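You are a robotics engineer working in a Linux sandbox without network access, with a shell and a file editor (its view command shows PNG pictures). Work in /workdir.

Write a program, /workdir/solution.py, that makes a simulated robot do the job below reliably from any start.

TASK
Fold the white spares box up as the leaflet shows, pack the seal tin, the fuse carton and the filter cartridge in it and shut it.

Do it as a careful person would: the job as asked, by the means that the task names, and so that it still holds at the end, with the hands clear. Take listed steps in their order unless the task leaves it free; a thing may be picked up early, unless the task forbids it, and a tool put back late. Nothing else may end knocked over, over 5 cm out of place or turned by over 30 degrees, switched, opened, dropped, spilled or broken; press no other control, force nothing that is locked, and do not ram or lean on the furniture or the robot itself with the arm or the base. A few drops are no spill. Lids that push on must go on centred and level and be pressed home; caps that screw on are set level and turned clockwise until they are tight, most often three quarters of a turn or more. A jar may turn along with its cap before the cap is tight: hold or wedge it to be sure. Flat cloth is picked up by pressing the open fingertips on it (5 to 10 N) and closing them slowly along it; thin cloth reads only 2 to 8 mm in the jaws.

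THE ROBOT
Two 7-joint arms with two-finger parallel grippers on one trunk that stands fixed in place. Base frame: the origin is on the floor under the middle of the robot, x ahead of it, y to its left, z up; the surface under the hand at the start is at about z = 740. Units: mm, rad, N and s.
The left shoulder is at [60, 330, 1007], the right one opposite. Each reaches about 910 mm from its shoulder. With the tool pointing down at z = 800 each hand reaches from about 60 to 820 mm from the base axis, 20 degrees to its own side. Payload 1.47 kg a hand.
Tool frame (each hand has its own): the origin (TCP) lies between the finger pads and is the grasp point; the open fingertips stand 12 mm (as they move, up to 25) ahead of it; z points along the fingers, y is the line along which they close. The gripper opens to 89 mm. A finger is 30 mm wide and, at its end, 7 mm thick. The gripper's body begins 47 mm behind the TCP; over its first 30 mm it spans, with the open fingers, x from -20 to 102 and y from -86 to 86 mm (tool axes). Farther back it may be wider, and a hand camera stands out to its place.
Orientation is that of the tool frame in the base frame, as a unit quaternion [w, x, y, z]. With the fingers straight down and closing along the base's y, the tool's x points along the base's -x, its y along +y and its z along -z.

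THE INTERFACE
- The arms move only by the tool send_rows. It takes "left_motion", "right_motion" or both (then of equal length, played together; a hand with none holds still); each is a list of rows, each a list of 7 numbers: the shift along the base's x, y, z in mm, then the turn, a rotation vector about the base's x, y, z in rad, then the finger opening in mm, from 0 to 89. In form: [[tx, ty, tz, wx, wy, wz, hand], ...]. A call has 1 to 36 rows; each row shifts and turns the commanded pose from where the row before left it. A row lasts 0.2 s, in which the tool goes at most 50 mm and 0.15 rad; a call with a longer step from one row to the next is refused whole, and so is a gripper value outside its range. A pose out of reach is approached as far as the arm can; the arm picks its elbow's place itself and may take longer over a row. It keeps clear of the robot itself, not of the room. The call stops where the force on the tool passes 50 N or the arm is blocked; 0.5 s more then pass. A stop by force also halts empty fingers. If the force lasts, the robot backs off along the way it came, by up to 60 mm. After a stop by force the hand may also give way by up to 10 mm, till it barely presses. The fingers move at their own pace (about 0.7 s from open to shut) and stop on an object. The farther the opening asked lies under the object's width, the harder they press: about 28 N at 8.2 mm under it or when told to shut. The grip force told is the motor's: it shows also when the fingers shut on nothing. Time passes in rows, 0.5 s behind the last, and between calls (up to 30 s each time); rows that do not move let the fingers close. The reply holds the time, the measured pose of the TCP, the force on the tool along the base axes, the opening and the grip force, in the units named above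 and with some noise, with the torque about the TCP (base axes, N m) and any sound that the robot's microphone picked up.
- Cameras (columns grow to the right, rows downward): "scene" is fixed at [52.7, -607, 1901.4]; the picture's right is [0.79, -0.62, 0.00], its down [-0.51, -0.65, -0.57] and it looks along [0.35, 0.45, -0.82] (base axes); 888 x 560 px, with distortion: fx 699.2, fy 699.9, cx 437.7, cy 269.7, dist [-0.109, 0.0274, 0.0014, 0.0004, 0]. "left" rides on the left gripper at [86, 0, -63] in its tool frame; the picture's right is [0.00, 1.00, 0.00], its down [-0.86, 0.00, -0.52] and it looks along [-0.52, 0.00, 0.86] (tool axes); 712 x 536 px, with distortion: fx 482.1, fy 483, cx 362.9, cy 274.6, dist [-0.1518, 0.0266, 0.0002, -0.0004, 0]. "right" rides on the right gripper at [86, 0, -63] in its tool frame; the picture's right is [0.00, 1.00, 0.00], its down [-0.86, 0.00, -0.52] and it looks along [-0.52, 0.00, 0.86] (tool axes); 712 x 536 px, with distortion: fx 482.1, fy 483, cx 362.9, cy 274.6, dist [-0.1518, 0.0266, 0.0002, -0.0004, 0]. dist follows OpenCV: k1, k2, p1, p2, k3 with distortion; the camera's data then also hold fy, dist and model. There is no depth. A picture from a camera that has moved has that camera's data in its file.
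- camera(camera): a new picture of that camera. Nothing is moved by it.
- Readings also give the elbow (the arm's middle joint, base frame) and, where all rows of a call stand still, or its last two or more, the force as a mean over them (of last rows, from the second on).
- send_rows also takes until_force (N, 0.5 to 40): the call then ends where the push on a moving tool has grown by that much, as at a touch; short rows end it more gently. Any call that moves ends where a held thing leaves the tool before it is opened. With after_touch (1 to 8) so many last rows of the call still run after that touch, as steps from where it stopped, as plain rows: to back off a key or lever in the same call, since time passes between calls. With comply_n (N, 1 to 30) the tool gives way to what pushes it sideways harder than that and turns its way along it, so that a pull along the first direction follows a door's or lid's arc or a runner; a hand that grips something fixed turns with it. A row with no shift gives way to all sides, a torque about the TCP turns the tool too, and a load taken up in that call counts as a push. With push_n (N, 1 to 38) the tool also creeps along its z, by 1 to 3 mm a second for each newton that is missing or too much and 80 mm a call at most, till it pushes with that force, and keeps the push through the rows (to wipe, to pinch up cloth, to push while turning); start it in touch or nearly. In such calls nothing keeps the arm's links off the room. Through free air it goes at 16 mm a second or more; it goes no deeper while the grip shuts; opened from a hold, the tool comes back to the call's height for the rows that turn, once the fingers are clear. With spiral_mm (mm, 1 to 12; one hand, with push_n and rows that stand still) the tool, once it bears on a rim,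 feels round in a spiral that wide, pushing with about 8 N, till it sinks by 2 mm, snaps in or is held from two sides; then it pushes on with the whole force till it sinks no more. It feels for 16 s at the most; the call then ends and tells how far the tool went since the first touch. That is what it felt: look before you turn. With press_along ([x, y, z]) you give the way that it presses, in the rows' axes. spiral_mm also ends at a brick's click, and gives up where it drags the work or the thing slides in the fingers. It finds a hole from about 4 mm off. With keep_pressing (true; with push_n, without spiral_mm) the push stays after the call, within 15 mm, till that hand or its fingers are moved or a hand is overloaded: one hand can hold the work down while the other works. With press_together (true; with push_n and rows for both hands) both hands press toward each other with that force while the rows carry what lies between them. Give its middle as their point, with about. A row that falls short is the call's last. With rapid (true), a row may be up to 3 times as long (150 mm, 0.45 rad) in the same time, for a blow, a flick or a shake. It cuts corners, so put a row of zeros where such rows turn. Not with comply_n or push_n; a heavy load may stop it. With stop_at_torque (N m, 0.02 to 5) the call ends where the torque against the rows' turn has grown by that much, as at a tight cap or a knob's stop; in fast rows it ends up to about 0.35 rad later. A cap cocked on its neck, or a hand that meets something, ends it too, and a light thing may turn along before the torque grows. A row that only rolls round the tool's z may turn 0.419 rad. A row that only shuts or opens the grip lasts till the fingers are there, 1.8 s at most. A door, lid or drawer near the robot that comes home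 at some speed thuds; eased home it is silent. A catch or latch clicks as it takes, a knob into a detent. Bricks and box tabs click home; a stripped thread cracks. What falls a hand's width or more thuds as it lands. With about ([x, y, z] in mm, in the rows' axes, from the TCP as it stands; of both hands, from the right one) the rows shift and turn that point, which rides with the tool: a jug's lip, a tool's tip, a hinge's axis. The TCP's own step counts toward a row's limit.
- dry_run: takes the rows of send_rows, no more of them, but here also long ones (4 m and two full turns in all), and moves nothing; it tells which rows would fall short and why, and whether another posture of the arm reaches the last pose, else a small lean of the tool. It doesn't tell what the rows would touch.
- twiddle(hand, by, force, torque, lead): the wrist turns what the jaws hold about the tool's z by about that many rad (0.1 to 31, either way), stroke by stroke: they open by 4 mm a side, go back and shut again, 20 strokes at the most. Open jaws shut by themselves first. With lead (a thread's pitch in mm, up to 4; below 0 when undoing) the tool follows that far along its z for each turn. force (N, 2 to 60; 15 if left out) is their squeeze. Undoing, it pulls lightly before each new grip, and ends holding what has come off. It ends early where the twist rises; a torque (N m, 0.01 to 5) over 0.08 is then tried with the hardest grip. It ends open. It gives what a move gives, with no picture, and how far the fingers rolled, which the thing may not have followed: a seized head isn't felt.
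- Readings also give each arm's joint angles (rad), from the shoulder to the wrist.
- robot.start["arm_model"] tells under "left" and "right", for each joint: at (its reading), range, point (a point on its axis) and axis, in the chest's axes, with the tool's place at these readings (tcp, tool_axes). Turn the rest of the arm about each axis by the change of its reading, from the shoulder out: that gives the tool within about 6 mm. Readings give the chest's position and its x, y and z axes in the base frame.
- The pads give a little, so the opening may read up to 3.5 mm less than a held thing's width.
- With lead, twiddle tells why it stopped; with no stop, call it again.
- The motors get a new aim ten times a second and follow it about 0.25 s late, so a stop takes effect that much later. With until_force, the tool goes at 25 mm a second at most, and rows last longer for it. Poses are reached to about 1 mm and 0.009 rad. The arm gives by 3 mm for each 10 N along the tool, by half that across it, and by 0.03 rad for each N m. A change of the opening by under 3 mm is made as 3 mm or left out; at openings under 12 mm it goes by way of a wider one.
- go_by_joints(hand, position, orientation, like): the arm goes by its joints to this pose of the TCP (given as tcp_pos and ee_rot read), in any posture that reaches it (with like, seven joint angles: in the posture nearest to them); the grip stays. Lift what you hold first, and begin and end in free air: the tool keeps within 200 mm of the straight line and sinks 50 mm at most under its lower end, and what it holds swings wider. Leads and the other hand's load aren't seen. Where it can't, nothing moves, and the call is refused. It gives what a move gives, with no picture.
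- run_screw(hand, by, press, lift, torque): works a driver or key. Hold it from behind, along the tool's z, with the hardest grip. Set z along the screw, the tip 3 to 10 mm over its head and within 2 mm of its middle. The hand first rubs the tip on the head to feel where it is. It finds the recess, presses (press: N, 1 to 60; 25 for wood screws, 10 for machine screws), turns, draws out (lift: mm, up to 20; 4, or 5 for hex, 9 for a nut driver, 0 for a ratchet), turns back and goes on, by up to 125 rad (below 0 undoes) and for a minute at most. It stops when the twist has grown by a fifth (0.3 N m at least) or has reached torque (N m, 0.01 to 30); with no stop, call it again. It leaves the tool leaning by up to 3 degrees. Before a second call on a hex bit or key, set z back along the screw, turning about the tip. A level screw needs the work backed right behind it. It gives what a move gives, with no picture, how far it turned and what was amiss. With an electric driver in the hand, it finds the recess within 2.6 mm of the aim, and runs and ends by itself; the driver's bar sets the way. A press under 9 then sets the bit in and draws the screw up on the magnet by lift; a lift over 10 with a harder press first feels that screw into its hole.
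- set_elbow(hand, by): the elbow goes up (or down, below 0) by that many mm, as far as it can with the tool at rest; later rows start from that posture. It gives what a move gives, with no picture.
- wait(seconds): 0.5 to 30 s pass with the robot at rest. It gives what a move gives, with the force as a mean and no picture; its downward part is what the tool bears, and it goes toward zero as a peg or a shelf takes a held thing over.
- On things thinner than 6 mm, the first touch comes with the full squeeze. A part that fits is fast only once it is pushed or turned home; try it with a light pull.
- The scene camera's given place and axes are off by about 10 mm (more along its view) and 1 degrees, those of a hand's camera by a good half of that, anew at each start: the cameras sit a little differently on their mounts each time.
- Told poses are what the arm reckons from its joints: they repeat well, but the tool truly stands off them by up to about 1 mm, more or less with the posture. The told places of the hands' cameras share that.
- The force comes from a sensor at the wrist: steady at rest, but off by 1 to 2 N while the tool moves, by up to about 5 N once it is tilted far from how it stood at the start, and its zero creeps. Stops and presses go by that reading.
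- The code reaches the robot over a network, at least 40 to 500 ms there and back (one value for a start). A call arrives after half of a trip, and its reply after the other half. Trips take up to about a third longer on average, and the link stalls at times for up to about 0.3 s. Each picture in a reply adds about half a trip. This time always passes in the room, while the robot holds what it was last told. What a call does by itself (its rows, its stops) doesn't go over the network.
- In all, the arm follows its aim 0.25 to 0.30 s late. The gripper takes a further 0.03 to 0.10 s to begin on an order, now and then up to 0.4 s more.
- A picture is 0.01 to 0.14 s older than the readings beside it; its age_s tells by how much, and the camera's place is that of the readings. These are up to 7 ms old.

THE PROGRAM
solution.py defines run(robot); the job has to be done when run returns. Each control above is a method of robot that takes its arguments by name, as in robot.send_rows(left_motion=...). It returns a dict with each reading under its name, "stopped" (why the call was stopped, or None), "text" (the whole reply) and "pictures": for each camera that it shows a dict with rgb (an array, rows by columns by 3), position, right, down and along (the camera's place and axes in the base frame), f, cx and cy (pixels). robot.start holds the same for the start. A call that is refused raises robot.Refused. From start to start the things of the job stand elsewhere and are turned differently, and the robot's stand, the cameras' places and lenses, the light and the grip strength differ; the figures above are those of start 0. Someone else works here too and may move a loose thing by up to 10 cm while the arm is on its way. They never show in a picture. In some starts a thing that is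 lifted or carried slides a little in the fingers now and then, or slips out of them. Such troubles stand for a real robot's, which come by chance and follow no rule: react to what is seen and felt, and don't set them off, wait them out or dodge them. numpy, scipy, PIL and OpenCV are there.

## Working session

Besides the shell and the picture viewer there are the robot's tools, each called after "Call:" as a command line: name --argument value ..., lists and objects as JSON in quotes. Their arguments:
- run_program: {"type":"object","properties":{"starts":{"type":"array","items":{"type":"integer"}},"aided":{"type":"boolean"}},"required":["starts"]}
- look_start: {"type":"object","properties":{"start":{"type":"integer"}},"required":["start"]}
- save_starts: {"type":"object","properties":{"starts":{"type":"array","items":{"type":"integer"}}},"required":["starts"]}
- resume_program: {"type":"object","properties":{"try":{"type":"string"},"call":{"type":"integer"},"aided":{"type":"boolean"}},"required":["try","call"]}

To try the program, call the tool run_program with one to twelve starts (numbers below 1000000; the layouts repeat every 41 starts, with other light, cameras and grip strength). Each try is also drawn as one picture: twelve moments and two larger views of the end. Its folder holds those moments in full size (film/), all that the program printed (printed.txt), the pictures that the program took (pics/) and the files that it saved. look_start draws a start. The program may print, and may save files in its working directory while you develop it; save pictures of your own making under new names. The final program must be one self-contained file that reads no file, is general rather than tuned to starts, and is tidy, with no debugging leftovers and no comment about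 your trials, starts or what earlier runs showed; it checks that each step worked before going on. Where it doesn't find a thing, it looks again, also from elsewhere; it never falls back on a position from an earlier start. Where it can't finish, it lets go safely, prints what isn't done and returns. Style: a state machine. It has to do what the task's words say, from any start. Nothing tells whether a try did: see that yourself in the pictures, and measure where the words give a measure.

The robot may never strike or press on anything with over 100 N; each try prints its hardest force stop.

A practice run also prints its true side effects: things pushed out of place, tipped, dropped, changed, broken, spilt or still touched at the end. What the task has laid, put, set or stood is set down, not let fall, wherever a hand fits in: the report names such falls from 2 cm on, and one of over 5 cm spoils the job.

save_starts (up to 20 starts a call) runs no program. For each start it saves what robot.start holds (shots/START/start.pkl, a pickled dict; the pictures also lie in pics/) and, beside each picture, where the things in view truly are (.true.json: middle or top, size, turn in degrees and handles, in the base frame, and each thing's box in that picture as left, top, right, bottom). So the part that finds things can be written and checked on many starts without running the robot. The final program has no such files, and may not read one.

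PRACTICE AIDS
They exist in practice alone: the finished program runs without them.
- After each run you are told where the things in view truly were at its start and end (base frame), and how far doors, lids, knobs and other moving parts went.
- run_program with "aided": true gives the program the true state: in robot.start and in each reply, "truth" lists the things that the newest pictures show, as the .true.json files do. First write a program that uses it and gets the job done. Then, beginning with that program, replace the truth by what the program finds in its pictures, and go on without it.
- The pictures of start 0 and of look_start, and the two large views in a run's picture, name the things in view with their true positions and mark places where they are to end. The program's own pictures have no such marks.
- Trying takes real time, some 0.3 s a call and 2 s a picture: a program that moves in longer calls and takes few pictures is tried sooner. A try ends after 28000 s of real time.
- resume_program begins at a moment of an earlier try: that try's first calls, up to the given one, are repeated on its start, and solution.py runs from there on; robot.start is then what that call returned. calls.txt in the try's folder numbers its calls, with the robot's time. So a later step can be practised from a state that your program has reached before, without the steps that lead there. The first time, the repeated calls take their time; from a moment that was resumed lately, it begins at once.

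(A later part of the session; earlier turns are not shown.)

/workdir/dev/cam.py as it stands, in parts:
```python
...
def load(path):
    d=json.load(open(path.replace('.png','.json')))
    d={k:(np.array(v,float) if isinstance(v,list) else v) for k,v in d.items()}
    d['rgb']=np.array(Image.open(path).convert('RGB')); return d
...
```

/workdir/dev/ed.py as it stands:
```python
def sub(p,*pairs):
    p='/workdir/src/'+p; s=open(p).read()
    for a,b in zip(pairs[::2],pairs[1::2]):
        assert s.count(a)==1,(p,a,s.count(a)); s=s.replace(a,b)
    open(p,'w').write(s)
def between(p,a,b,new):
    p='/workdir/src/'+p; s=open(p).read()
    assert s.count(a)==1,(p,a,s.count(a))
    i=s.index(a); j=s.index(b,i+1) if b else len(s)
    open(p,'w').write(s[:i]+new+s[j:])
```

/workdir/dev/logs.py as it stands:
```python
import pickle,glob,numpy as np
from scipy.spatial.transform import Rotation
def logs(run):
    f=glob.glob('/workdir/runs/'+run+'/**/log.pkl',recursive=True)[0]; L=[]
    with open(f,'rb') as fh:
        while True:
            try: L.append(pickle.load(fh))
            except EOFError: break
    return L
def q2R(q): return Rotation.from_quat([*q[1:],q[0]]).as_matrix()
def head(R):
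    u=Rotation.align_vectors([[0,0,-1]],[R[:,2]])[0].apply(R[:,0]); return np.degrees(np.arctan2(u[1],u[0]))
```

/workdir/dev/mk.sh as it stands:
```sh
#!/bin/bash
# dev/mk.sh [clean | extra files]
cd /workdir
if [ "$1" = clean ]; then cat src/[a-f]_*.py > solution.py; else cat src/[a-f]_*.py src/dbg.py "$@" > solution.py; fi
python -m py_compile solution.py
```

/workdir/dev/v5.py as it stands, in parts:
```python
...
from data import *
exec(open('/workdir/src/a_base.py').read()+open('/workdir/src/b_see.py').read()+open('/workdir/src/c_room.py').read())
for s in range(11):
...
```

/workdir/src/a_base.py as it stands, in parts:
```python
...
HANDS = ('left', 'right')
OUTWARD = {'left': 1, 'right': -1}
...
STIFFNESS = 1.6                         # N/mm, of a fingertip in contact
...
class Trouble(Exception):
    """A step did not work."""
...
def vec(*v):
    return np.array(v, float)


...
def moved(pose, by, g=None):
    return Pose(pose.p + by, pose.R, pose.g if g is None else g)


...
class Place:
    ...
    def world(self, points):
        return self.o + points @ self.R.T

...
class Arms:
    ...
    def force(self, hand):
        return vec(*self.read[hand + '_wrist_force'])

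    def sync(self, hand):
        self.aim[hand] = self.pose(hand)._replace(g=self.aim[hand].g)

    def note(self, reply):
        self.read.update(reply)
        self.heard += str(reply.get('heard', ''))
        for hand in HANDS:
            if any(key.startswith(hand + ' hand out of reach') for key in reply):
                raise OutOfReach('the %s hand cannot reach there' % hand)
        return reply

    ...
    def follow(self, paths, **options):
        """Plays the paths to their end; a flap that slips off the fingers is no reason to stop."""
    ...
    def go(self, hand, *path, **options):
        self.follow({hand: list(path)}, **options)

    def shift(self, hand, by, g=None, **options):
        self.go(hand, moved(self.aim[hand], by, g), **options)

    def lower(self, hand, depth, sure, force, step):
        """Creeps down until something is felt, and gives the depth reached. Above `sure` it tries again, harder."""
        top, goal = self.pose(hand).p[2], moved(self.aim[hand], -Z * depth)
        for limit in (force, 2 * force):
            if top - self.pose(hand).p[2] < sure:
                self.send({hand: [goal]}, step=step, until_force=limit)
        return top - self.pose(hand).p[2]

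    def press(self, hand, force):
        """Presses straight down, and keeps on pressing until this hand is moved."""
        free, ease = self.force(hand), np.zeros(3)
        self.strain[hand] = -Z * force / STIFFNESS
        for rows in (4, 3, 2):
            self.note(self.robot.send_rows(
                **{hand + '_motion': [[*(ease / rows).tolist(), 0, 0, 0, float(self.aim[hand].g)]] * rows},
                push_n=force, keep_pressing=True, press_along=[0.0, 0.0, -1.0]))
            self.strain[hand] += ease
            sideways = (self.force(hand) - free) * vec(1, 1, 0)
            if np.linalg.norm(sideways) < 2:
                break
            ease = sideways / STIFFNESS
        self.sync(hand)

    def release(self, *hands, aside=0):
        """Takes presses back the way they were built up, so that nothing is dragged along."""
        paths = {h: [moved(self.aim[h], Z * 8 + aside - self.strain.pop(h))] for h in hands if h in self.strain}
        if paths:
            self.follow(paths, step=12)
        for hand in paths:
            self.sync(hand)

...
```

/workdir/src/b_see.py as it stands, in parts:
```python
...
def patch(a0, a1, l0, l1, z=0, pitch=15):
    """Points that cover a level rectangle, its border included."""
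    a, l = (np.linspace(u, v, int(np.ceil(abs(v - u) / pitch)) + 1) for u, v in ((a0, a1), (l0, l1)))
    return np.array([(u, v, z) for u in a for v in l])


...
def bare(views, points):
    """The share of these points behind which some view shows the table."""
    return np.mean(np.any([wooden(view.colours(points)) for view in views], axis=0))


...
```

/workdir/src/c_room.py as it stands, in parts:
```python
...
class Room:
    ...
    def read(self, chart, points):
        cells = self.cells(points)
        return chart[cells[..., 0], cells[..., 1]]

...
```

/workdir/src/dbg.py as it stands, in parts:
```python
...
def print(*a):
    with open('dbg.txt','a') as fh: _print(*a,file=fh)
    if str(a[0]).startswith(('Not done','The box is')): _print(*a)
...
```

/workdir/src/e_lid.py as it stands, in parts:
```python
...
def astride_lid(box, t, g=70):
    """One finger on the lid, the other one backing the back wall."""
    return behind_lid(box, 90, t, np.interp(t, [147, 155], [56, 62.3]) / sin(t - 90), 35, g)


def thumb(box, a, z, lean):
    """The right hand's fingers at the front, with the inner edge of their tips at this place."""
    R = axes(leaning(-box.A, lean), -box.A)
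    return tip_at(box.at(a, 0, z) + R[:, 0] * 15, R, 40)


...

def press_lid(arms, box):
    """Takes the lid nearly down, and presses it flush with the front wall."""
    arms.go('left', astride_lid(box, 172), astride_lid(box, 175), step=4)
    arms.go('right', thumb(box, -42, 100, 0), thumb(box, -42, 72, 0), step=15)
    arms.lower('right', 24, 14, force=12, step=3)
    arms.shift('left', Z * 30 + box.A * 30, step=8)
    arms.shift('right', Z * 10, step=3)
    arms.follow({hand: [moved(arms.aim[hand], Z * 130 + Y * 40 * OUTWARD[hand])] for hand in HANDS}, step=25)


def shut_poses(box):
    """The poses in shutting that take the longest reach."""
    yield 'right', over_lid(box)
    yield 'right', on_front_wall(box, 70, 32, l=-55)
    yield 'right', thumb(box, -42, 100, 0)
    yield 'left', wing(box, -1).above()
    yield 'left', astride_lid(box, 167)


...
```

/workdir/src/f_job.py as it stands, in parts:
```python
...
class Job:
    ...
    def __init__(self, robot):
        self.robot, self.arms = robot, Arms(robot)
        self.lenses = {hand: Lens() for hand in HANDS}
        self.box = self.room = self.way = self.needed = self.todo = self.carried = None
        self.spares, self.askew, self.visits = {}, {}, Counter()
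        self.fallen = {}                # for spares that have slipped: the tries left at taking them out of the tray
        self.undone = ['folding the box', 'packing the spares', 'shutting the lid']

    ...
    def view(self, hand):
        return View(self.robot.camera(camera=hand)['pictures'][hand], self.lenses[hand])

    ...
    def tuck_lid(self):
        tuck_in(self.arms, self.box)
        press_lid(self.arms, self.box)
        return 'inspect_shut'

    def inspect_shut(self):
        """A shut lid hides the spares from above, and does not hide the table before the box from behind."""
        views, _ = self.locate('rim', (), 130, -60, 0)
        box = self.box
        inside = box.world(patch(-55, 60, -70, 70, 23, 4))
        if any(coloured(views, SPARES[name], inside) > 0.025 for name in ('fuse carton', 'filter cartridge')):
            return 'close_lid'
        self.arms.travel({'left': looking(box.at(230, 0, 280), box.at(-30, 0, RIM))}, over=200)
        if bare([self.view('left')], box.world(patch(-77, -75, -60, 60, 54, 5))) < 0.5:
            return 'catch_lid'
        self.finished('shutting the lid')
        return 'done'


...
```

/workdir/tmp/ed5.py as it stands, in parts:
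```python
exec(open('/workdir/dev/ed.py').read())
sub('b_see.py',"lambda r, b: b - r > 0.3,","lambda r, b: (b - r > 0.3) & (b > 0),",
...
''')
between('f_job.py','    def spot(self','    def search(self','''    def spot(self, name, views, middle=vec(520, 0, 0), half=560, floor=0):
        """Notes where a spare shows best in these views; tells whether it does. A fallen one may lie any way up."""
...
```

```bash
cd /workdir; cat > tmp/q.py <<'EOF'
import sys; sys.path.insert(0,'/workdir/dev')
from logs import *
import glob
np.set_printoptions(precision=1,suppress=True,linewidth=200)
for d in sorted(glob.glob('/workdir/runs/063*')+glob.glob('/workdir/runs/070*')+glob.glob('/workdir/runs/05[2-9]*')+glob.glob('/workdir/runs/06[0-2]*')):
    run=d.split('/')[-1]
    try: L=list(logs(run))
    except Exception: continue
    T={}
    for n,name,kw,r in L:
        for t in r.get('truth',[]): T[t['name']]=t
        if r['stack'][-2:]==['press_lid','lower']:
            print(run,n,round(r['right_tcp_pos'][2]-740,1),r['right_wrist_force'],r['right_width'],[round(T['white spares box '+k]['now'],1) for k in('back wall','lid','lid flap') if 'white spares box '+k in T],str(r['stopped'])[:110])
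EOF
python tmp/q.py; ls runs/070_start16 runs/070_start16/film
```

```text
052_start2 344 73.1 [0.0, 0.8, 0.2] 39.4 [0.0, 41.4, 49.0] None
052_start2 358 71.9 [0.0, 0.9, 0.4] 40.1 [-0.0, 34.3, 50.1] None
052_start2 372 73.2 [0.3, 0.8, 0.1] 40.1 [-0.0, 33.7, 50.0] None
052_start2 386 72.7 [0.0, 0.9, 0.2] 40.1 [-0.0, 33.7, 50.0] None
052_start4 373 73.1 [0.2, 0.0, -0.7] 39.6 [43.1, 28.5, 70.7] None
052_start4 395 73.4 [0.1, 0.5, 0.5] 40.0 [38.4, 31.1, 103.1] None
052_start4 417 73.4 [0.3, 0.2, 0.1] 40.0 [38.5, 31.4, 103.2] None
056_start4 14 72.8 [0.0, -0.3, -0.1] 39.6 [46.9, 25.5, 46.4] None
057_start4 20 72.1 [0.1, 0.1, -0.4] 39.6 [44.6, 16.4, 48.9] None
059_start4 22 73.0 [-0.1, -0.1, -0.5] 39.6 [50.2, 43.8, 65.1] None
060_start4 21 73.6 [-1.5, 0.0, 6.2] 40.0 [87.6, 94.8, 83.4] None
061_start2 20 78.7 [-0.3, 0.1, 2.7] 39.1 [87.5, 92.4, 86.2] stopped in row 8 (right hand): the force on the tool changed by as much as was asked; the commanded pose now l
061_start2 47 78.3 [0.0, 1.4, 1.7] 40.1 [87.5, 92.3, 86.0] stopped in row 8 (right hand): the force on the tool changed by as much as was asked; the commanded pose now l
061_start2 75 78.4 [-0.5, -0.2, 2.2] 38.8 [87.5, 92.5, 85.9] stopped in row 8 (right hand): the force on the tool changed by as much as was asked; the commanded pose now l
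062_start4 26 79.1 [-0.7, -0.7, 1.9] 39.1 [87.5, 92.1, 86.9] stopped in row 8 (right hand): the force on the tool changed by as much as was asked; the commanded pose now l
063_start2 299 79.4 [0.8, 0.5, 3.7] 30.3 [87.5, 92.3, 86.1] stopped in row 8 (right hand): the force on the tool changed by as much as was asked; the commanded pose now l
063_start5 336 78.8 [-0.1, 0.1, 2.0] 40.1 [87.5, 92.4, 86.0] stopped in row 8 (right hand): the force on the tool changed by as much as was asked; the commanded pose now l
070_start13 446 78.6 [0.5, -0.9, 2.2] 39.3 [87.5, 92.4, 86.3] stopped in row 8 (right hand): the force on the tool changed by as much as was asked; the commanded pose now l
070_start16 346 72.4 [0.6, -0.8, 2.6] 39.7 [41.5, 27.6, 106.6] None
070_start16 383 74.7 [-0.3, 0.2, 4.6] 39.7 [50.7, 29.6, 117.0] None
070_start16 421 91.1 [-0.4, 0.1, 1.7] 39.0 [87.0, 86.8, 91.4] stopped in row 5 (right hand): the force on the tool changed by as much as was asked; the commanded pose now l
070_start16 422 91.0 [-1.5, 0.8, 4.3] 39.0 [87.0, 86.8, 91.4] stopped in row 6 (right hand): the force on the tool changed by as much as was asked; the commanded pose now l
070_start22 403 78.3 [0.6, -0.6, 2.1] 40.0 [87.5, 92.4, 85.9] stopped in row 8 (right hand): the force on the tool changed by as much as was asked; the commanded pose now l
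runs/070_start16:
calls.txt
dbg.txt
film
film.png
log.pkl
pics
printed.txt
room.pkl
solution.py
state_015.pkl
state_027.pkl
state_032.pkl
state_065.pkl
state_078.pkl
state_092.pkl
state_104.pkl
state_120.pkl
state_127.pkl
state_161.pkl
state_168.pkl
state_193.pkl
state_199.pkl
state_218.pkl
state_223.pkl
state_236.pkl
state_249.pkl
state_261.pkl
state_268.pkl
state_273.pkl
state_310.pkl
state_317.pkl
state_327.pkl
state_336.pkl
state_349.pkl
state_354.pkl
state_364.pkl
state_373.pkl
state_386.pkl
state_391.pkl
state_401.pkl
state_410.pkl
state_425.pkl
state_432.pkl

runs/070_start16/film:
00_0s.png
01_43s.png
02_70s.png
03_106s.png
04_152s.png
05_191s.png
06_271s.png
07_340s.png
08_474s.png
09_655s.png
10_728s.png
11_845s.png
```

```bash
cd /workdir; cat > tmp/ed1.py <<'EOF'
exec(open('/workdir/dev/ed.py').read())
between('a_base.py','    def press(','    def release(','''    def press(self, hand, force):
        """Presses straight down, eases off what that drags sideways, and keeps on pressing until this hand is moved."""
        free, ease = self.force(hand), np.zeros(3)
        self.strain[hand] = -Z * force / STIFFNESS
        for rows, may_ease in ((4, True), (3, True), (3, False), (3, False)):
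            stopped = self.note(self.robot.send_rows(
                **{hand + '_motion': [[*(ease / rows).tolist(), 0, 0, 0, float(self.aim[hand].g)]] * rows},
                push_n=force, keep_pressing=True, press_along=[0.0, 0.0, -1.0]))['stopped']
            self.sync(hand)
            self.strain[hand] += ease
            felt = self.force(hand) - free
            ease = felt * vec(1, 1, 0) / STIFFNESS * (may_ease and np.hypot(*felt[:2]) > 2)
            if not stopped and not ease.any():
                return
        raise Trouble('the %s hand finds no hold' % hand)

''')
between('e_lid.py','def press_lid(','def shut_poses(','''def press_lid(arms, box):
    """Takes the lid nearly down and presses it home. Tells whether it came flush with the front wall."""
    arms.go('left', astride_lid(box, 172), astride_lid(box, 175), step=4)
    arms.go('right', thumb(box, -42, 100, 0), thumb(box, -42, 72, 0), step=15)
    flush = 12 < arms.lower('right', 24, 14, force=12, step=3) < 22
    arms.shift('left', Z * 30 + box.A * 30, step=8)
    arms.shift('right', Z * 10, step=3)
    arms.follow({hand: [moved(arms.aim[hand], Z * 130 + Y * 40 * OUTWARD[hand])] for hand in HANDS}, step=25)
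    return flush


''')
sub('f_job.py',"        press_lid(self.arms, self.box)\n","        self.flush = press_lid(self.arms, self.box)\n",
"        if bare([self.view('left')], box.world(patch(-77, -75, -60, 60, 54, 5))) < 0.5:","        if not self.flush or bare([self.view('left')], box.world(patch(-77, -75, -60, 60, 54, 5))) < 0.5:",
"self.todo = self.carried = None","self.todo = self.carried = self.flush = None")
EOF
python tmp/ed1.py; python - <<'EOF'
import sys; sys.path.insert(0,'/workdir/dev')
from logs import *
for run in('063_start2','063_start5','070_start13','070_start22','060_start4','062_start4'):
    L=list(logs(run))
    for i,(n,name,kw,r) in enumerate(L):
        if r['stack'][-2:]==['press_lid','lower']: print(run,L[i-1][3]['right_tcp_pos'][2]-r['right_tcp_pos'][2])
EOF
```

```text
063_start2 16.600000000000023
063_start5 17.0
070_start13 16.699999999999932
070_start22 17.0
060_start4 20.600000000000023
062_start4 16.5
```

```bash
cd /workdir; dev/mk.sh && tail -3 solution.py
```

```text
def run(robot):
    global JOB
    JOB=Job(spy(robot)); JOB.run()
```

Call:
run_program --starts '[0,1,3,9,12,20]' --aided true

```text
start 0: the program ran to its end; ended at 613 s after 282 calls; force stops 0; side effects: none; picture: runs/073_start0/film.png
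truly, at the start (base frame, mm): white spares box middle [449.0, 150.0, 741.0], turned -84.0 degrees; seal tin middle [550.0, -46.0, 750.0], turned 47.0 degrees; white spares box inside top [450.0, 151.0, 743.0], turned -84.0 degrees; fuse carton middle [438.0, -118.0, 750.0], turned -50.0 degrees; filter cartridge middle [510.0, -211.0, 750.0], turned -146.0 degrees; white spares box front wall middle [357.0, 141.0, 741.0], turned to -0.0 degrees (shut 90.0, open 0.0); white spares box left side middle [438.0, 257.0, 741.0], turned to -0.0 degrees (shut 90.0, open 0.0); white spares box back wall middle [540.0, 160.0, 741.0], turned to -0.0 degrees (shut 90.0, open 0.0); white spares box wall top middle [328.0, 138.0, 741.0], turned to -0.0 degrees (shut 90.0, open 0.0); white spares box right side middle [460.0, 44.0, 741.0], turned to -0.0 degrees (shut 90.0, open 0.0); white spares box left front ear middle [346.0, 247.0, 741.0], turned to -0.0 degrees (shut 90.0, open 0.0); white spares box inner wall middle [300.0, 135.0, 741.0], turned to -0.0 degrees (shut 90.0, open 0.0); white spares box right front ear middle [368.0, 35.0, 741.0], turned to -0.0 degrees (shut 90.0, open 0.0); white spares box left back ear middle [529.0, 266.0, 741.0], turned to 0.0 degrees (shut 90.0, open 0.0); white spares box right back ear middle [551.0, 53.0, 741.0], turned to 0.0 degrees (shut 90.0, open 0.0); white spares box lid middle [627.0, 169.0, 741.0], turned to -0.0 degrees (shut 90.0, open 0.0)
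truly, at the end (base frame, mm): white spares box middle [459.0, 22.0, 741.0], turned 0.0 degrees; knurled piston nut middle [492.0, 513.0, 872.0], turned -90.0 degrees; follower plate middle [492.0, 513.0, 858.0], turned 90.0 degrees; new seal middle [492.0, 513.0, 847.0], turned 90.0 degrees; guide ring middle [492.0, 513.0, 834.0], turned 90.0 degrees; new seal middle [492.0, 513.0, 820.0], turned 90.0 degrees; worn seal middle [422.0, 388.0, 745.0], turned 90.0 degrees; grease tub middle [232.0, -520.0, 764.0], turned -90.0 degrees; worn seal middle [512.0, 388.0, 745.0], turned 90.0 degrees; care caddy middle [412.0, -645.0, 750.0], turned -90.0 degrees; oil bottle middle [232.0, -668.0, 785.0], turned -90.0 degrees; scrap tray middle [492.0, 653.0, 754.0], turned -90.0 degrees
truly, parts that move: white spares box front wall turns from 90 (shut) to 0 (open) degrees: -0 at the start, -0.1 to 90.5 on the way, 89.5 at the end; white spares box left side turns from 90 (shut) to 0 (open) degrees: -0 at the start, -0 to 146.4 on the way, 89.3 at the end; white spares box back wall turns from 90 (shut) to 0 (open) degrees: -0 at the start, -0.6 to 90.5 on the way, 87.5 at the end; white spares box wall top turns from 90 (shut) to 0 (open) degrees: -0 at the start, -0 to 92.9 on the way, 86.3 at the end; white spares box right side turns from 90 (shut) to 0 (open) degrees: -0 at the start, -0 to 145 on the way, 89.3 at the end; white spares box left front ear turns from 90 (shut) to 0 (open) degrees: -0 at the start, -25.7 to 155.2 on the way, 89.6 at the end; white spares box inner wall turns from 90 (shut) to 0 (open) degrees: -0 at the start, -0 to 110.3 on the way, 93.4 at the end; white spares box right front ear turns from 90 (shut) to 0 (open) degrees: -0 at the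 start, -22 to 154 on the way, 89.6 at the end
The box is folded, packed and shut.

start 1: the program ran to its end; ended at 382 s after 210 calls; force stops 1, the hardest at 50 N; side effects: none; picture: runs/073_start1/film.png
truly, at the start (base frame, mm): white spares box middle [456.0, 159.0, 741.0], turned -104.0 degrees; seal tin middle [355.0, -111.0, 750.0], turned -165.0 degrees; white spares box inside top [457.0, 158.0, 743.0], turned -104.0 degrees; fuse carton middle [629.0, -131.0, 750.0], turned 78.0 degrees; filter cartridge middle [553.0, -98.0, 750.0], turned -35.0 degrees; white spares box front wall middle [366.0, 181.0, 741.0], turned to -0.0 degrees (shut 90.0, open 0.0); white spares box wall top middle [338.0, 188.0, 741.0], turned to -0.0 degrees (shut 90.0, open 0.0); white spares box left front ear middle [392.0, 285.0, 741.0], turned to -0.0 degrees (shut 90.0, open 0.0); white spares box left side middle [482.0, 262.0, 741.0], turned to -0.0 degrees (shut 90.0, open 0.0); white spares box inner wall middle [310.0, 195.0, 741.0], turned to -0.0 degrees (shut 90.0, open 0.0); white spares box right front ear middle [340.0, 77.0, 741.0], turned to -0.0 degrees (shut 90.0, open 0.0); white spares box back wall middle [545.0, 136.0, 741.0], turned to -0.0 degrees (shut 90.0, open 0.0); white spares box right side middle [429.0, 55.0, 741.0], turned to -0.0 degrees (shut 90.0, open 0.0); white spares box left back ear middle [571.0, 240.0, 741.0], turned to 0.0 degrees (shut 90.0, open 0.0); white spares box right back ear middle [518.0, 32.0, 741.0], turned to 0.0 degrees (shut 90.0, open 0.0); white spares box right lid wing middle [609.0, 21.0, 741.0], turned to 0.0 degrees (shut 90.0, open 0.0)
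truly, at the end (base frame, mm): white spares box middle [513.0, 141.0, 742.0], turned -90.0 degrees; seal tin middle [355.0, -111.0, 750.0], turned -165.0 degrees; white spares box inside top [515.0, 141.0, 743.0], turned -90.0 degrees; fuse carton middle [629.0, -131.0, 750.0], turned 78.0 degrees; filter cartridge middle [553.0, -98.0, 750.0], turned -35.0 degrees; knurled piston nut middle [542.0, 563.0, 872.0], turned -90.0 degrees; follower plate middle [542.0, 563.0, 858.0], turned 90.0 degrees; new seal middle [542.0, 563.0, 847.0], turned 90.0 degrees; guide ring middle [542.0, 563.0, 834.0], turned 90.0 degrees; grease tub middle [282.0, -470.0, 764.0], turned -90.0 degrees; new seal middle [542.0, 563.0, 820.0], turned 90.0 degrees; worn seal middle [472.0, 438.0, 745.0], turned 90.0 degrees; care caddy middle [462.0, -595.0, 750.0], turned -90.0 degrees; oil bottle middle [282.0, -618.0, 785.0], turned -90.0 degrees; white spares box left front ear middle [445.0, 199.0, 772.0], turned to 80.9 degrees (shut 90.0, open 0.0); worn seal middle [562.0, 438.0, 745.0], turned 90.0 degrees
truly, parts that move: white spares box front wall turns from 90 (shut) to 0 (open) degrees: -0 at the start, -0.1 to 45.5 on the way, 14 at the end; white spares box wall top turns from 90 (shut) to 0 (open) degrees: -0 at the start, -0 to 72.3 on the way, 28.9 at the end; white spares box left front ear turns from 90 (shut) to 0 (open) degrees: -0 at the start, -25.5 to 155.6 on the way, 80.9 at the end; white spares box left side turns from 90 (shut) to 0 (open) degrees: -0 at the start, -0 to 146.4 on the way, 77.9 at the end; white spares box inner wall turns from 90 (shut) to 0 (open) degrees: -0 at the start, -0 to 25.9 on the way, 10 at the end; white spares box right front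 ear turns from 90 (shut) to 0 (open) degrees: -0 at the start, -22.3 to 154.5 on the way, 80.5 at the end; white spares box back wall turns from 90 (shut) to 0 (open) degrees: -0 at the start, -0.5 to 1.2 on the way, -0.2 at the end; white spares box right side turns from 90 (shut) to 0 (open) degrees: -0 at the start, -0.1 to 145.2 on the way, 77 at the end
Not done: folding the box, packing the spares, shutting the lid.

start 3: the program ran to its end; ended at 878 s after 444 calls; force stops 1, the hardest at 50 N; side effects: none; picture: runs/073_start3/film.png
truly, at the start (base frame, mm): white spares box middle [635.0, 233.0, 741.0], turned 113.0 degrees; seal tin middle [485.0, -15.0, 750.0], turned -65.0 degrees; white spares box inside top [633.0, 233.0, 743.0], turned 113.0 degrees; fuse carton middle [530.0, -113.0, 750.0], turned -30.0 degrees; filter cartridge middle [660.0, -119.0, 750.0], turned -80.0 degrees; white spares box right lid wing middle [430.0, 251.0, 741.0], turned to 0.0 degrees (shut 90.0, open 0.0); white spares box lid middle [470.0, 164.0, 741.0], turned to -0.0 degrees (shut 90.0, open 0.0); white spares box lid flap middle [394.0, 132.0, 741.0], turned to 0.0 degrees (shut 90.0, open 0.0); white spares box right back ear middle [509.0, 297.0, 741.0], turned to 0.0 degrees (shut 90.0, open 0.0); white spares box back wall middle [550.0, 198.0, 741.0], turned to -0.0 degrees (shut 90.0, open 0.0); white spares box left lid wing middle [504.0, 74.0, 741.0], turned to 0.0 degrees (shut 90.0, open 0.0); white spares box right side middle [593.0, 332.0, 741.0], turned to -0.0 degrees (shut 90.0, open 0.0); worn seal middle [522.0, 438.0, 745.0], turned 90.0 degrees; white spares box left back ear middle [592.0, 99.0, 741.0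], turned to 0.0 degrees (shut 90.0, open 0.0); knurled piston nut middle [592.0, 563.0, 872.0], turned -90.0 degrees; follower plate middle [592.0, 563.0, 858.0], turned 90.0 degrees
truly, at the end (base frame, mm): white spares box middle [509.0, 23.0, 741.0], turned 0.0 degrees; grease tub middle [332.0, -470.0, 764.0], turned -90.0 degrees; oil bottle middle [332.0, -618.0, 785.0], turned -90.0 degrees; care caddy middle [512.0, -595.0, 750.0], turned -90.0 degrees
truly, parts that move: white spares box right lid wing turns from 90 (shut) to 0 (open) degrees: 0 at the start, -0.1 to 172 on the way, 90.1 at the end; white spares box lid turns from 90 (shut) to 0 (open) degrees: -0 at the start, -0.1 to 92.2 on the way, 92.2 at the end; white spares box lid flap turns from 90 (shut) to 0 (open) degrees: 0 at the start, 0 to 100.4 on the way, 86.1 at the end; white spares box right back ear turns from 90 (shut) to 0 (open) degrees: 0 at the start, -27.9 to 150.4 on the way, 89.5 at the end; white spares box back wall turns from 90 (shut) to 0 (open) degrees: -0 at the start, -0.9 to 90.5 on the way, 87.5 at the end; white spares box left lid wing turns from 90 (shut) to 0 (open) degrees: 0 at the start, 0 to 172 on the way, 88.9 at the end; white spares box right side turns from 90 (shut) to 0 (open) degrees: -0 at the start, -0.1 to 147.2 on the way, 89.2 at the end; white spares box left back ear turns from 90 (shut) to 0 (open) degrees: 0 at the start, -21.3 to 154.9 on the way, 89.5 at the end
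The box is folded, packed and shut.

start 9: the program ran to its end; ended at 674 s after 320 calls; force stops 0; side effects: none; picture: runs/073_start9/film.png
truly, at the start (base frame, mm): white spares box middle [577.0, -41.0, 741.0], turned -44.0 degrees; seal tin middle [455.0, -256.0, 750.0], turned -28.0 degrees; white spares box inside top [578.0, -40.0, 743.0], turned -44.0 degrees; fuse carton middle [724.0, -211.0, 750.0], turned -118.0 degrees; filter cartridge middle [690.0, -294.0, 750.0], turned 34.0 degrees; white spares box left front ear middle [436.0, -32.0, 741.0], turned to -0.0 degrees (shut 90.0, open 0.0); white spares box left side middle [500.0, 34.0, 741.0], turned to -0.0 degrees (shut 90.0, open 0.0); white spares box inner wall middle [472.0, -148.0, 741.0], turned to -0.0 degrees (shut 90.0, open 0.0); white spares box left back ear middle [565.0, 99.0, 741.0], turned to 0.0 degrees (shut 90.0, open 0.0); white spares box wall top middle [492.0, -128.0, 741.0], turned to -0.0 degrees (shut 90.0, open 0.0); white spares box front wall middle [512.0, -107.0, 741.0], turned to -0.0 degrees (shut 90.0, open 0.0); white spares box right front ear middle [589.0, -182.0, 741.0], turned to -0.0 degrees (shut 90.0, open 0.0); worn seal middle [522.0, 288.0, 745.0], turned 90.0 degrees; white spares box left lid wing middle [636.0, 156.0, 741.0], turned to 0.0 degrees (shut 90.0, open 0.0); white spares box back wall middle [642.0, 25.0, 741.0], turned to -0.0 degrees (shut 90.0, open 0.0); knurled piston nut middle [592.0, 413.0, 872.0], turned -90.0 degrees
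truly, at the end (base frame, mm): white spares box middle [512.0, -57.0, 741.0], turned 0.0 degrees; white spares box inside top [512.0, -55.0, 743.0], turned 0.0 degrees; knurled piston nut middle [592.0, 413.0, 872.0], turned -90.0 degrees; follower plate middle [592.0, 413.0, 858.0], turned 90.0 degrees; new seal middle [592.0, 413.0, 847.0], turned 90.0 degrees; guide ring middle [592.0, 413.0, 834.0], turned 90.0 degrees; new seal middle [592.0, 413.0, 820.0], turned 90.0 degrees; grease tub middle [332.0, -620.0, 764.0], turned -90.0 degrees; worn seal middle [522.0, 288.0, 745.0], turned 90.0 degrees; scrap tray middle [592.0, 553.0, 754.0], turned -90.0 degrees
truly, parts that move: white spares box left front ear turns from 90 (shut) to 0 (open) degrees: -0 at the start, -21.3 to 156.1 on the way, 89.6 at the end; white spares box left side turns from 90 (shut) to 0 (open) degrees: -0 at the start, -0 to 144.7 on the way, 89.3 at the end; white spares box inner wall turns from 90 (shut) to 0 (open) degrees: -0 at the start, -0 to 125.9 on the way, 96 at the end; white spares box left back ear turns from 90 (shut) to 0 (open) degrees: 0 at the start, -21.3 to 155.4 on the way, 89.5 at the end; white spares box wall top turns from 90 (shut) to 0 (open) degrees: -0 at the start, -0.1 to 90 on the way, 84.4 at the end; white spares box front wall turns from 90 (shut) to 0 (open) degrees: -0 at the start, -0.1 to 90.6 on the way, 89.5 at the end; white spares box right front ear turns from 90 (shut) to 0 (open) degrees: -0 at the start, -24 to 153.6 on the way, 89.6 at the end; white spares box left lid wing turns from 90 (shut) to 0 (open) degrees: 0 at the start, 0 to 172 on the way, 88.6 at the end
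The box is folded, packed and shut.

start 12: the program ran to its end; ended at 767 s after 414 calls; force stops 0; side effects: none; picture: runs/073_start12/film.png
truly, at the start (base frame, mm): white spares box middle [483.0, 100.0, 741.0], turned -107.0 degrees; seal tin middle [299.0, -30.0, 750.0], turned -173.0 degrees; white spares box inside top [484.0, 99.0, 743.0], turned -107.0 degrees; fuse carton middle [394.0, -212.0, 750.0], turned -146.0 degrees; filter cartridge middle [386.0, -126.0, 750.0], turned 119.0 degrees; box leaflet middle [700.0, -293.0, 873.0], turned -91.0 degrees; white spares box left front ear middle [426.0, 229.0, 741.0], turned to -0.0 degrees (shut 90.0, open 0.0); white spares box front wall middle [394.0, 127.0, 741.0], turned to -0.0 degrees (shut 90.0, open 0.0); white spares box wall top middle [367.0, 136.0, 741.0], turned to -0.0 degrees (shut 90.0, open 0.0); white spares box left side middle [515.0, 202.0, 741.0], turned to -0.0 degrees (shut 90.0, open 0.0); white spares box inner wall middle [340.0, 144.0, 741.0], turned to -0.0 degrees (shut 90.0, open 0.0); white spares box right back ear middle [538.0, -30.0, 741.0], turned to 0.0 degrees (shut 90.0, open 0.0); worn seal middle [462.0, 338.0, 745.0], turned 90.0 degrees; worn seal middle [372.0, 338.0, 745.0], turned 90.0 degrees; new seal middle [442.0, 463.0, 847.0], turned 90.0 degrees; white spares box right side middle [450.0, -3.0, 741.0], turned to -0.0 degrees (shut 90.0, open 0.0)
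truly, at the end (base frame, mm): white spares box middle [428.0, -307.0, 741.0], turned -1.0 degrees; seal tin middle [394.0, -320.0, 753.0], turned -85.0 degrees; white spares box inside top [428.0, -305.0, 743.0], turned -1.0 degrees; fuse carton middle [429.0, -278.0, 753.0], turned -2.0 degrees; filter cartridge middle [464.0, -321.0, 753.0], turned -154.0 degrees; knurled piston nut middle [442.0, 463.0, 872.0], turned -90.0 degrees; follower plate middle [442.0, 463.0, 858.0], turned 90.0 degrees; new seal middle [442.0, 463.0, 847.0], turned 90.0 degrees; guide ring middle [442.0, 463.0, 834.0], turned 90.0 degrees; new seal middle [442.0, 463.0, 820.0], turned 90.0 degrees; white spares box lid flap middle [431.0, -176.0, 907.0], turned to 70.4 degrees (shut 90.0, open 0.0); white spares box wall top middle [427.0, -370.0, 793.0], turned to 78.8 degrees (shut 90.0, open 0.0); white spares box left lid wing middle [347.0, -197.0, 846.0], turned to 72.4 degrees (shut 90.0, open 0.0); white spares box left front ear middle [374.0, -369.0, 768.0], turned to 89.6 degrees (shut 90.0, open 0.0); white spares box inner wall middle [427.0, -366.0, 769.0], turned to 100.2 degrees (shut 90.0, open 0.0); white spares box front wall middle [427.0, -374.0, 767.0], turned to 89.5 degrees (shut 90.0, open 0.0)
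truly, parts that move: white spares box left front ear turns from 90 (shut) to 0 (open) degrees: -0 at the start, -25.8 to 155.2 on the way, 89.6 at the end; white spares box front wall turns from 90 (shut) to 0 (open) degrees: -0 at the start, -0.1 to 90.5 on the way, 89.5 at the end; white spares box wall top turns from 90 (shut) to 0 (open) degrees: -0 at the start, -0 to 85.3 on the way, 78.8 at the end; white spares box left side turns from 90 (shut) to 0 (open) degrees: -0 at the start, -0 to 146.5 on the way, 88.7 at the end; white spares box inner wall turns from 90 (shut) to 0 (open) degrees: -0 at the start, -0 to 110.5 on the way, 100.2 at the end; white spares box right back ear turns from 90 (shut) to 0 (open) degrees: 0 at the start, -25.1 to 154.6 on the way, 85.8 at the end; white spares box right side turns from 90 (shut) to 0 (open) degrees: -0 at the start, -0 to 146.2 on the way, 88.7 at the end; white spares box left back ear turns from 90 (shut) to 0 (open) degrees: 0 at the start, -25.8 to 153.6 on the way, 85.8 at the end
Not done: shutting the lid.

start 20: the program ran to its end; ended at 794 s after 430 calls; force stops 1, the hardest at 50 N; side effects: none; picture: runs/073_start20/film.png
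truly, at the start (base frame, mm): white spares box middle [580.0, 123.0, 741.0], turned 66.0 degrees; seal tin middle [670.0, -108.0, 750.0], turned -144.0 degrees; white spares box inside top [578.0, 124.0, 743.0], turned 66.0 degrees; fuse carton middle [466.0, -79.0, 750.0], turned -24.0 degrees; filter cartridge middle [434.0, -173.0, 750.0], turned -100.0 degrees; box leaflet middle [821.0, -244.0, 873.0], turned -90.0 degrees; white spares box lid middle [416.0, 197.0, 741.0], turned to -0.0 degrees (shut 90.0, open 0.0); white spares box lid flap middle [341.0, 230.0, 741.0], turned to 0.0 degrees (shut 90.0, open 0.0); white spares box right lid wing middle [453.0, 285.0, 741.0], turned to 0.0 degrees (shut 90.0, open 0.0); white spares box back wall middle [496.0, 161.0, 741.0], turned to -0.0 degrees (shut 90.0, open 0.0); white spares box left lid wing middle [374.0, 110.0, 741.0], turned to 0.0 degrees (shut 90.0, open 0.0); white spares box right back ear middle [540.0, 258.0, 741.0], turned to 0.0 degrees (shut 90.0, open 0.0); white spares box left back ear middle [452.0, 63.0, 741.0], turned to 0.0 degrees (shut 90.0, open 0.0); worn seal middle [472.0, 388.0, 745.0], turned 90.0 degrees; white spares box left front ear middle [620.0, -12.0, 741.0], turned to -0.0 degrees (shut 90.0, open 0.0); white spares box right side middle [624.0, 221.0, 741.0], turned to -0.0 degrees (shut 90.0, open 0.0)
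truly, at the end (base frame, mm): white spares box middle [463.0, -17.0, 741.0], turned 0.0 degrees; knurled piston nut middle [542.0, 513.0, 872.0], turned -90.0 degrees; follower plate middle [542.0, 513.0, 858.0], turned 90.0 degrees; new seal middle [542.0, 513.0, 847.0], turned 90.0 degrees; guide ring middle [542.0, 513.0, 834.0], turned 90.0 degrees; new seal middle [542.0, 513.0, 820.0], turned 90.0 degrees; grease tub middle [282.0, -520.0, 764.0], turned -90.0 degrees; worn seal middle [472.0, 388.0, 745.0], turned 90.0 degrees; worn seal middle [562.0, 388.0, 745.0], turned 90.0 degrees; care caddy middle [462.0, -645.0, 750.0], turned -90.0 degrees; oil bottle middle [282.0, -668.0, 785.0], turned -90.0 degrees
truly, parts that move: white spares box lid turns from 90 (shut) to 0 (open) degrees: -0 at the start, -1.1 to 92.4 on the way, 92.4 at the end; white spares box lid flap turns from 90 (shut) to 0 (open) degrees: 0 at the start, -0.1 to 106.3 on the way, 85.9 at the end; white spares box right lid wing turns from 90 (shut) to 0 (open) degrees: 0 at the start, 0 to 172 on the way, 88.6 at the end; white spares box back wall turns from 90 (shut) to 0 (open) degrees: -0 at the start, -0.3 to 90.5 on the way, 87.5 at the end; white spares box left lid wing turns from 90 (shut) to 0 (open) degrees: 0 at the start, -0.1 to 172 on the way, 88.7 at the end; white spares box right back ear turns from 90 (shut) to 0 (open) degrees: 0 at the start, -20.7 to 153.7 on the way, 89.5 at the end; white spares box left back ear turns from 90 (shut) to 0 (open) degrees: 0 at the start, -25.3 to 152.7 on the way, 89.5 at the end; white spares box left front ear turns from 90 (shut) to 0 (open) degrees: -0 at the start, -25.3 to 152.3 on the way, 89.6 at the end
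The box is folded, packed and shut.
```

```bash
cd /workdir; for s in 1 12; do echo == $s; grep -v '^plan' runs/073_start$s/dbg.txt | grep -v "^inspect_tray.* err -\?[0-2],-\?[0-2]," | cut -c1-170; done; grep -h "Trouble\|STOP" runs/073_start{0,3,9,20}/dbg.txt | cut -c1-200
```

```text
== 1
survey #13 t29 err 1,-0,-0.1 @456,159,-14
   STOP #24 stopped in row 4 (left hand): the force on the tool passed its limit at 50 N (the readings ['drag', 'slide_blank']
drag #24 t46  @461,156,-12
Trouble in drag: the arm was stopped stopped in row 4 (left hand): the force on the tool passed its limit at 50 N (the readings are from after the stop); the commanded po
drag #48 t83  @490,142,-2
drag #65 t109  @494,140,-1
raise_sides #102 t178  LBE=-10 LFE=-10 LS=77 RBE=-8 RFE=-8 RS=76 @495,142,-1
fold_ears #141 t258  LBE=81 LFE=81 LS=78 RBE=84 RFE=81 RS=77 @497,142,-1
raise_front #168 t309  FW=36 IW=12 RBE=83 WT=38 @498,142,-1
Trouble in raise_front: the right hand cannot reach there
raise_front #182 t333  FW=11 IW=10 WT=29
Trouble in raise_front: the box has moved
raise_front #195 t355  FW=11 @514,141,0
Trouble in raise_front: the box has moved
Giving up at raise_front.
Not done: folding the box, packing the spares, shutting the lid.
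== 12
survey #15 t33 err -0,-0,-0.5 @483,100,-17
make_room #25 t53  
drag #42 t78  @414,101,-7
raise_sides #80 t143  LBE=-10 LFE=-10 LS=77 RBE=-10 RFE=-10 RS=77 @415,101,-7
fold_ears #120 t224  LBE=83 LFE=80 LS=78 RBE=81 RFE=80
raise_front #148 t275  FW=41 IW=13 LBE=82 LFE=81 LS=76 RFE=81 RS=75 WT=31 @416,100,-7
   heard #172 click, click ['press_tabs', 'shift']
roll_front #174 t325  FW=89 IW=94 LBE=83 LFE=90 LS=89 RFE=90 RS=89 WT=85 @415,100,-7
pack #192 t356  
pack #206 t377  
pack #218 t398  
pack #218 t398  
turn_tray #225 t414  FW=90 IW=96 LBE=82 WT=83 @416,-9,90
inspect_lid #230 t419 err 0,2,-0.2 
   STOP #244 stopped in row 2 (left hand): the arm was blocked (arm near the robot's body); the command ['crease', 'stand_up', 'fold_over']
crease #244 t447  LLW=138 @417,-8,89
Trouble in crease: the arm was stopped stopped in row 2 (left hand): the arm was blocked (arm near the robot's body); the commanded pose is now the measured one
inspect_lid #256 t464 err 0,2,0.4 LLW=73 @416,-9,89
crease #278 t511  LF=49 RBE=80 RLW=90 @417,-8,90
inspect_lid #285 t520 err 0,2,-0.4 @417,-9,90
raise_lid #295 t542  BW=19 IW=100 LBE=83 lid=3 LF=48 RBE=81 WT=79 @417,-6,89
close_lid #305 t570  BW=91 LBE=92 LFE=91 LLW=72 lid=40 RBE=92 RFE=91 @422,-12,89
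tuck_lid #318 t593  BW=49 LBE=86 LFE=90 lid=20 LF=65 RBE=86 RFE=90 @422,-107,89
inspect_shut #323 t599 err 0,1,0.3 BW=47
Trouble in inspect_shut: the box is not where it was left
inspect_shut #333 t612 err 1,-0,0.1 
close_lid #343 t639  BW=91 LBE=93 LFE=91 lid=40 LF=64 RBE=93 RFE=91 @425,-112,88
tuck_lid #356 t662  BW=50 LBE=86 LFE=90 lid=20 LF=68 RBE=86 RFE=90 RLW=89 @425,-207,89
inspect_shut #361 t668 err 1,1,0.1 BW=48
Trouble in inspect_shut: the box is not where it was left
inspect_shut #371 t683 err 0,-0,0.1 
close_lid #381 t710  BW=91 LBE=93 LFE=91 lid=40 RBE=93 RFE=91 @429,-213,88
tuck_lid #394 t734  BW=50 LBE=86 LFE=90 lid=21 LF=70 RBE=86 RFE=90 @428,-307,89
inspect_shut #399 t741 err 1,2,0.0 BW=48
Trouble in inspect_shut: the box is not where it was left
inspect_shut #409 t757 err 1,0,0.0 
Giving up at close_lid.
Not done: shutting the lid.
Trouble in inspect_tray: the box is not where it was left
   STOP #159 stopped in row 23 (right hand): the force on the tool passed its limit at 50 N (the readin ['drag', 'slide_blank']
Trouble in drag: the arm was stopped stopped in row 23 (right hand): the force on the tool passed its limit at 50 N (the readings are from after the stop); the commanded pose is now the measured one
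   STOP #383 stopped in row 16 (right hand): the force on the tool passed its limit at 50 N (the readin ['close_lid', 'bring_lid_over']
Trouble in close_lid: the arm was stopped stopped in row 16 (right hand): the force on the tool passed its limit at 50 N (the readings are from after the stop); the commanded pose is now the measured 
```

```bash
cd /workdir; python dev/log.py 073_start1 147 196 | cut -c1-200; python dev/log.py 073_start12 231 245 | cut -c1-200;  python - <<'EOF'
import pickle
for r in ('073_start1','073_start12'): print(pickle.load(open('/workdir/runs/%s/room.pkl'%r,'rb'))[1:])
import sys; sys.path.insert(0,'/workdir/dev')
from logs import *
for n,name,kw,r in logs('073_start1'):
    if n==168: print({k:v for k,v in r.items() if k!='truth'})
for n,name,kw,r in logs('073_start12'):
    if n==244: print({k:v for k,v in r.items() if k!='truth'})
EOF
```

```text
149 t275 raise_front.travel |l 32,0,26 f=1,-0,1 w0.0 |r -159,0,28 f=-0,1,0 w45.4   | 
152 t277 hold.shift |l 32,0,13 f=1,-0,1 w0.0   | 
153 t278 hold.press |l 33,0,3 f=-8,3,26 w0.0   | RBE=83 @497,142,-1
154 t280 hold.press |l 33,0,3 f=2,-1,24 w0.0   | 
155 t281 crease_front.lift_flap |r -159,-1,6 f=0,1,0 w45.4   | 
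156 t283 lift_flap.lower |r -159,-1,2 f=-0,1,0 w45.4 STOP  | 
157 t285 crease_front.lift_flap |r -150,1,2 f=-7,-1,4 w46.8   | 
158 t288 lift_flap.roll_up |r -135,1,44 f=-9,-2,5 w47.2   | IW=24 WT=20 @498,142,-1
159 t290 crease_front.fold_over |r -155,-0,7 f=-0,1,0 w45.4   | IW=6 WT=4
160 t294 crease_front.fold_over |r -95,1,45 f=-4,0,1 w30.2   | FW=12 IW=26 WT=72
161 t296 raise_front.crease_front |r -98,0,10 f=-1,-0,1 w64.8   | FW=3 IW=17 WT=52
162 t297 raise_front.crease_front |r -98,1,6 f=-3,0,3 w65.2   | IW=18 WT=54
163 t298 crease_front.shift |r -89,1,5 f=-2,2,2 w64.8   | IW=20 WT=63
164 t300 bear_on.shift |r -88,1,4 f=-6,0,3 w65.9   | WT=64
165 t301 bear_on.shift |r -88,1,4 f=-8,-1,4 w66.2   | 
166 t303 crease_front.roll_up |r -71,1,48 f=-8,-0,4 w66.2   | FW=46 IW=12 WT=40
167 t307 crease_front.fold_over |r -99,1,10 f=-0,1,1 w64.4   | FW=19 WT=35
168 t309 crease_front.fold_over |r -77,1,34 f=-2,-0,0 w64.8   | FW=36 WT=38
169 t310 let_go.shift |r -77,1,34 f=-2,-0,0 w64.8   | 
170 t312 let_go.release |l 33,1,14 f=1,0,1 w0.0   | BW=1 FW=24 WT=37 @509,142,-1 TILT1
171 t313 let_go.shift |l 33,0,75 f=1,-0,2 w0.0   | FW=23 @510,142,-1
172 t319 back_off.travel |l -125,275,358 f=-0,-0,0 w88.9 |r -112,-566,358 f=-0,1,1 w88.6   | @516,141,0
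173 t320 back_off.settle |l -125,276,359 f=-0,-0,-0 w88.9   | 
174 t321 back_off.settle |r -111,-565,359 f=0,1,0 w88.6   | 
175 t324 look.travel |l -82,93,340 f=-1,0,-0 w88.9 |r -79,-95,340 f=1,1,1 w88.6   | FW=19 RFE=80 WT=34
176 t326 look.settle |l -82,94,341 f=-1,-0,-0 w88.9   | 
177 t327 look.settle |r -79,-95,340 f=0,1,1 w88.6   | 
180 t333 raise_front.travel |l 32,0,24 f=1,0,1 w0.0 |r -157,-0,27 f=-0,0,0 w44.3   | FW=11 IW=10 WT=29
183 t335 let_go.shift |l 32,0,75 f=1,0,0 w0.0   | 
184 t336 let_go.shift |r -158,-0,74 f=-0,0,0 w44.3   | FW=14 @515,141,0
185 t341 back_off.travel |l -142,276,359 f=-0,0,-0 w88.9 |r -135,-563,359 f=-0,1,1 w88.9   | 
186 t342 back_off.settle |l -143,277,359 f=-0,-0,0 w88.9   | 
187 t343 back_off.settle |r -136,-563,359 f=-0,1,0 w88.9   | 
188 t347 look.travel |l -81,94,341 f=-1,0,-0 w88.9 |r -79,-95,340 f=0,1,1 w88.9   | 
189 t348 look.settle |l -81,94,340 f=-1,0,-0 w88.9   | 
190 t349 look.settle |r -79,-94,340 f=0,1,1 w88.9   | 
193 t355 raise_front.travel |l 31,-1,26 f=1,0,1 w0.0 |r -157,0,27 f=-0,1,0 w44.6   | FW=11 @514,141,0
196 t358 let_go.shift |l 31,0,75 f=1,0,1 w0.0   | 
231 t424 crease.travel |l 191,105,27 f=0,0,0 w44.4 |r 135,0,25 f=-0,-0,-0 w55.2   | 
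232 t425 hold.shift |r 135,1,12 f=-0,-0,-0 w55.2   | 
233 t426 hold.press |r 136,-1,9 f=-10,6,32 w60.0   | @416,-8,90 tin@382,-20,13 cart@416,30,13
234 t428 hold.press |r 135,1,10 f=-0,2,31 w59.3   | 
235 t429 hold.press |r 135,1,9 f=0,2,34 w59.5   | 
236 t430 stand_up.lift_flap |l 191,106,6 f=0,0,-1 w44.4   | 
237 t432 lift_flap.lower |l 191,107,3 f=0,0,0 w44.4 STOP  | 
238 t434 stand_up.lift_flap |l 191,96,2 f=1,9,9 w46.3   | 
239 t435 bear_on.shift |l 191,95,2 f=0,10,8 w46.3   | 
240 t436 bear_on.shift |l 191,95,2 f=0,10,5 w46.3   | 
241 t439 lift_flap.roll_up |l 192,83,36 f=0,13,6 w46.8   | LLW=42 @417,-8,89
242 t441 stand_up.fold_over |l 191,103,7 f=0,0,0 w44.4   | LLW=16
243 t446 stand_up.fold_over |l 189,42,30 f=-2,2,2 w13.7   | LLW=138
244 t447 stand_up.fold_over |l 191,43,29 f=0,1,3 w13.7 STOP  | 
245 t448 let_go.shift |l 191,43,75 f=0,0,-0 w13.7   | LLW=73 cart@452,-24,13
(np.float64(308.0), {'seal tin': array([ 356.96757998, -106.94527037,    0.        ]), 'fuse carton': array([ 629.21950136, -129.60461339,   82.        ]), 'filter cartridge': array([553.32739635, -97.12570541,   0.        ])})
(np.float64(204.0), {'seal tin': array([301.9473775 , -28.14005247,   0.        ]), 'filter cartridge': array([ 384.77169565, -125.10926223,    0.        ]), 'fuse carton': array([ 391.40567053, -212.15894121,   34.        ])})
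{'stopped': None, 'time_s': 309.2, 'left_tcp_pos': [543.3, 142.9, 764.5], 'left_ee_rot': [-0.179, 0.69, 0.678, -0.18], 'left_wrist_force': [2.6, -0.6, 27.4], 'left_still pressing with': 28, 'left_moment': [0.08, 0.27, -0.01], 'left_width': 0.0, 'left_gripper_force': 18.0, 'left_joint angles': [0.686, 0.909, -0.548, 1.398, 0.524, 1.492, 1.569], 'left_elbow': [278.0, 187.0, 1151.9], 'right_tcp_pos': [416.1, 145.1, 794.0], 'right_ee_rot': [0.069, 0.708, 0.699, 0.074], 'right_wrist_force': [-2.0, -0.2, 0.0], 'right_moment': [-0.15, 0.03, -0.04], 'right_width': 64.8, 'right_gripper_force': 1.7, 'right_joint angles': [0.859, 0.565, 0.122, 1.826, -0.374, 0.667, -0.318], 'right_elbow': [186.9, -174.0, 1226.0], 'right hand out of reach, approached as far as the arm can': 'row 9 (row 9: the arm would meet the other arm; short by 5.0 mm and 0.017 rad)', "right joints allow a turn about the tool's z of": [0.0, -0.873], 'chest position': [-0.4, -0.4, 1007.0], 'chest axes': [[1.0, 0.0, 0.0005], [0.0, 1.0, 0.0002], [-0.0005, -0.0002, 1.0]], 'stops so far': '1, the hardest at 50 N', 'stack': ['raise_front', 'crease_front', 'fold_over'], 'box': array([497.09436874, 143.03717209,  -0.90561962])}
{'stopped': "stopped in row 2 (left hand): the arm was blocked (arm near the robot's body); the commanded pose is now the measured one", 'time_s': 446.9, 'left_tcp_pos': [362.5, 184.1, 791.4], 'left_ee_rot': [0.163, 0.69, 0.687, 0.159], 'left_wrist_force': [-1.3, 0.4, 2.8], 'left_moment': [-0.08, -0.02, -0.01], 'left_width': 13.7, 'left_gripper_force': 0.2, 'left_joint angles': [-0.747, -0.346, 1.152, 2.965, -0.869, -0.166, 2.906], 'left_elbow': [35.0, 241.0, 1290.0], 'right_tcp_pos': [415.8, 117.8, 767.6], 'right_ee_rot': [-0.196, 0.682, -0.68, -0.182], 'right_wrist_force': [-1.0, 1.1, 32.7], 'right_still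 pressing with': 34, 'right_moment': [-0.02, 0.16, -0.27], 'right_width': 59.5, 'right_gripper_force': 10.0, 'right_joint angles': [0.278, 0.602, 0.614, 2.157, 0.536, 0.091, 1.78], 'right_elbow': [244.9, -245.9, 1224.2], "left joints allow a turn about the tool's z of": [6.283, 0.0], 'chest position': [-0.5, -0.3, 1007.0], 'chest axes': [[1.0, 0.0, 0.0005], [0.0, 1.0, 0.0001], [-0.0005, -0.0001, 1.0]], 'stops so far': 1, 'stopped in row 2 (left hand)': "the arm was blocked (arm near the robot's body); the commanded pose is now the measured one", 'stack': ['crease', 'stand_up', 'fold_over'], 'box': array([416.21767749,  -7.1406669 ,  89.84786231])}
```

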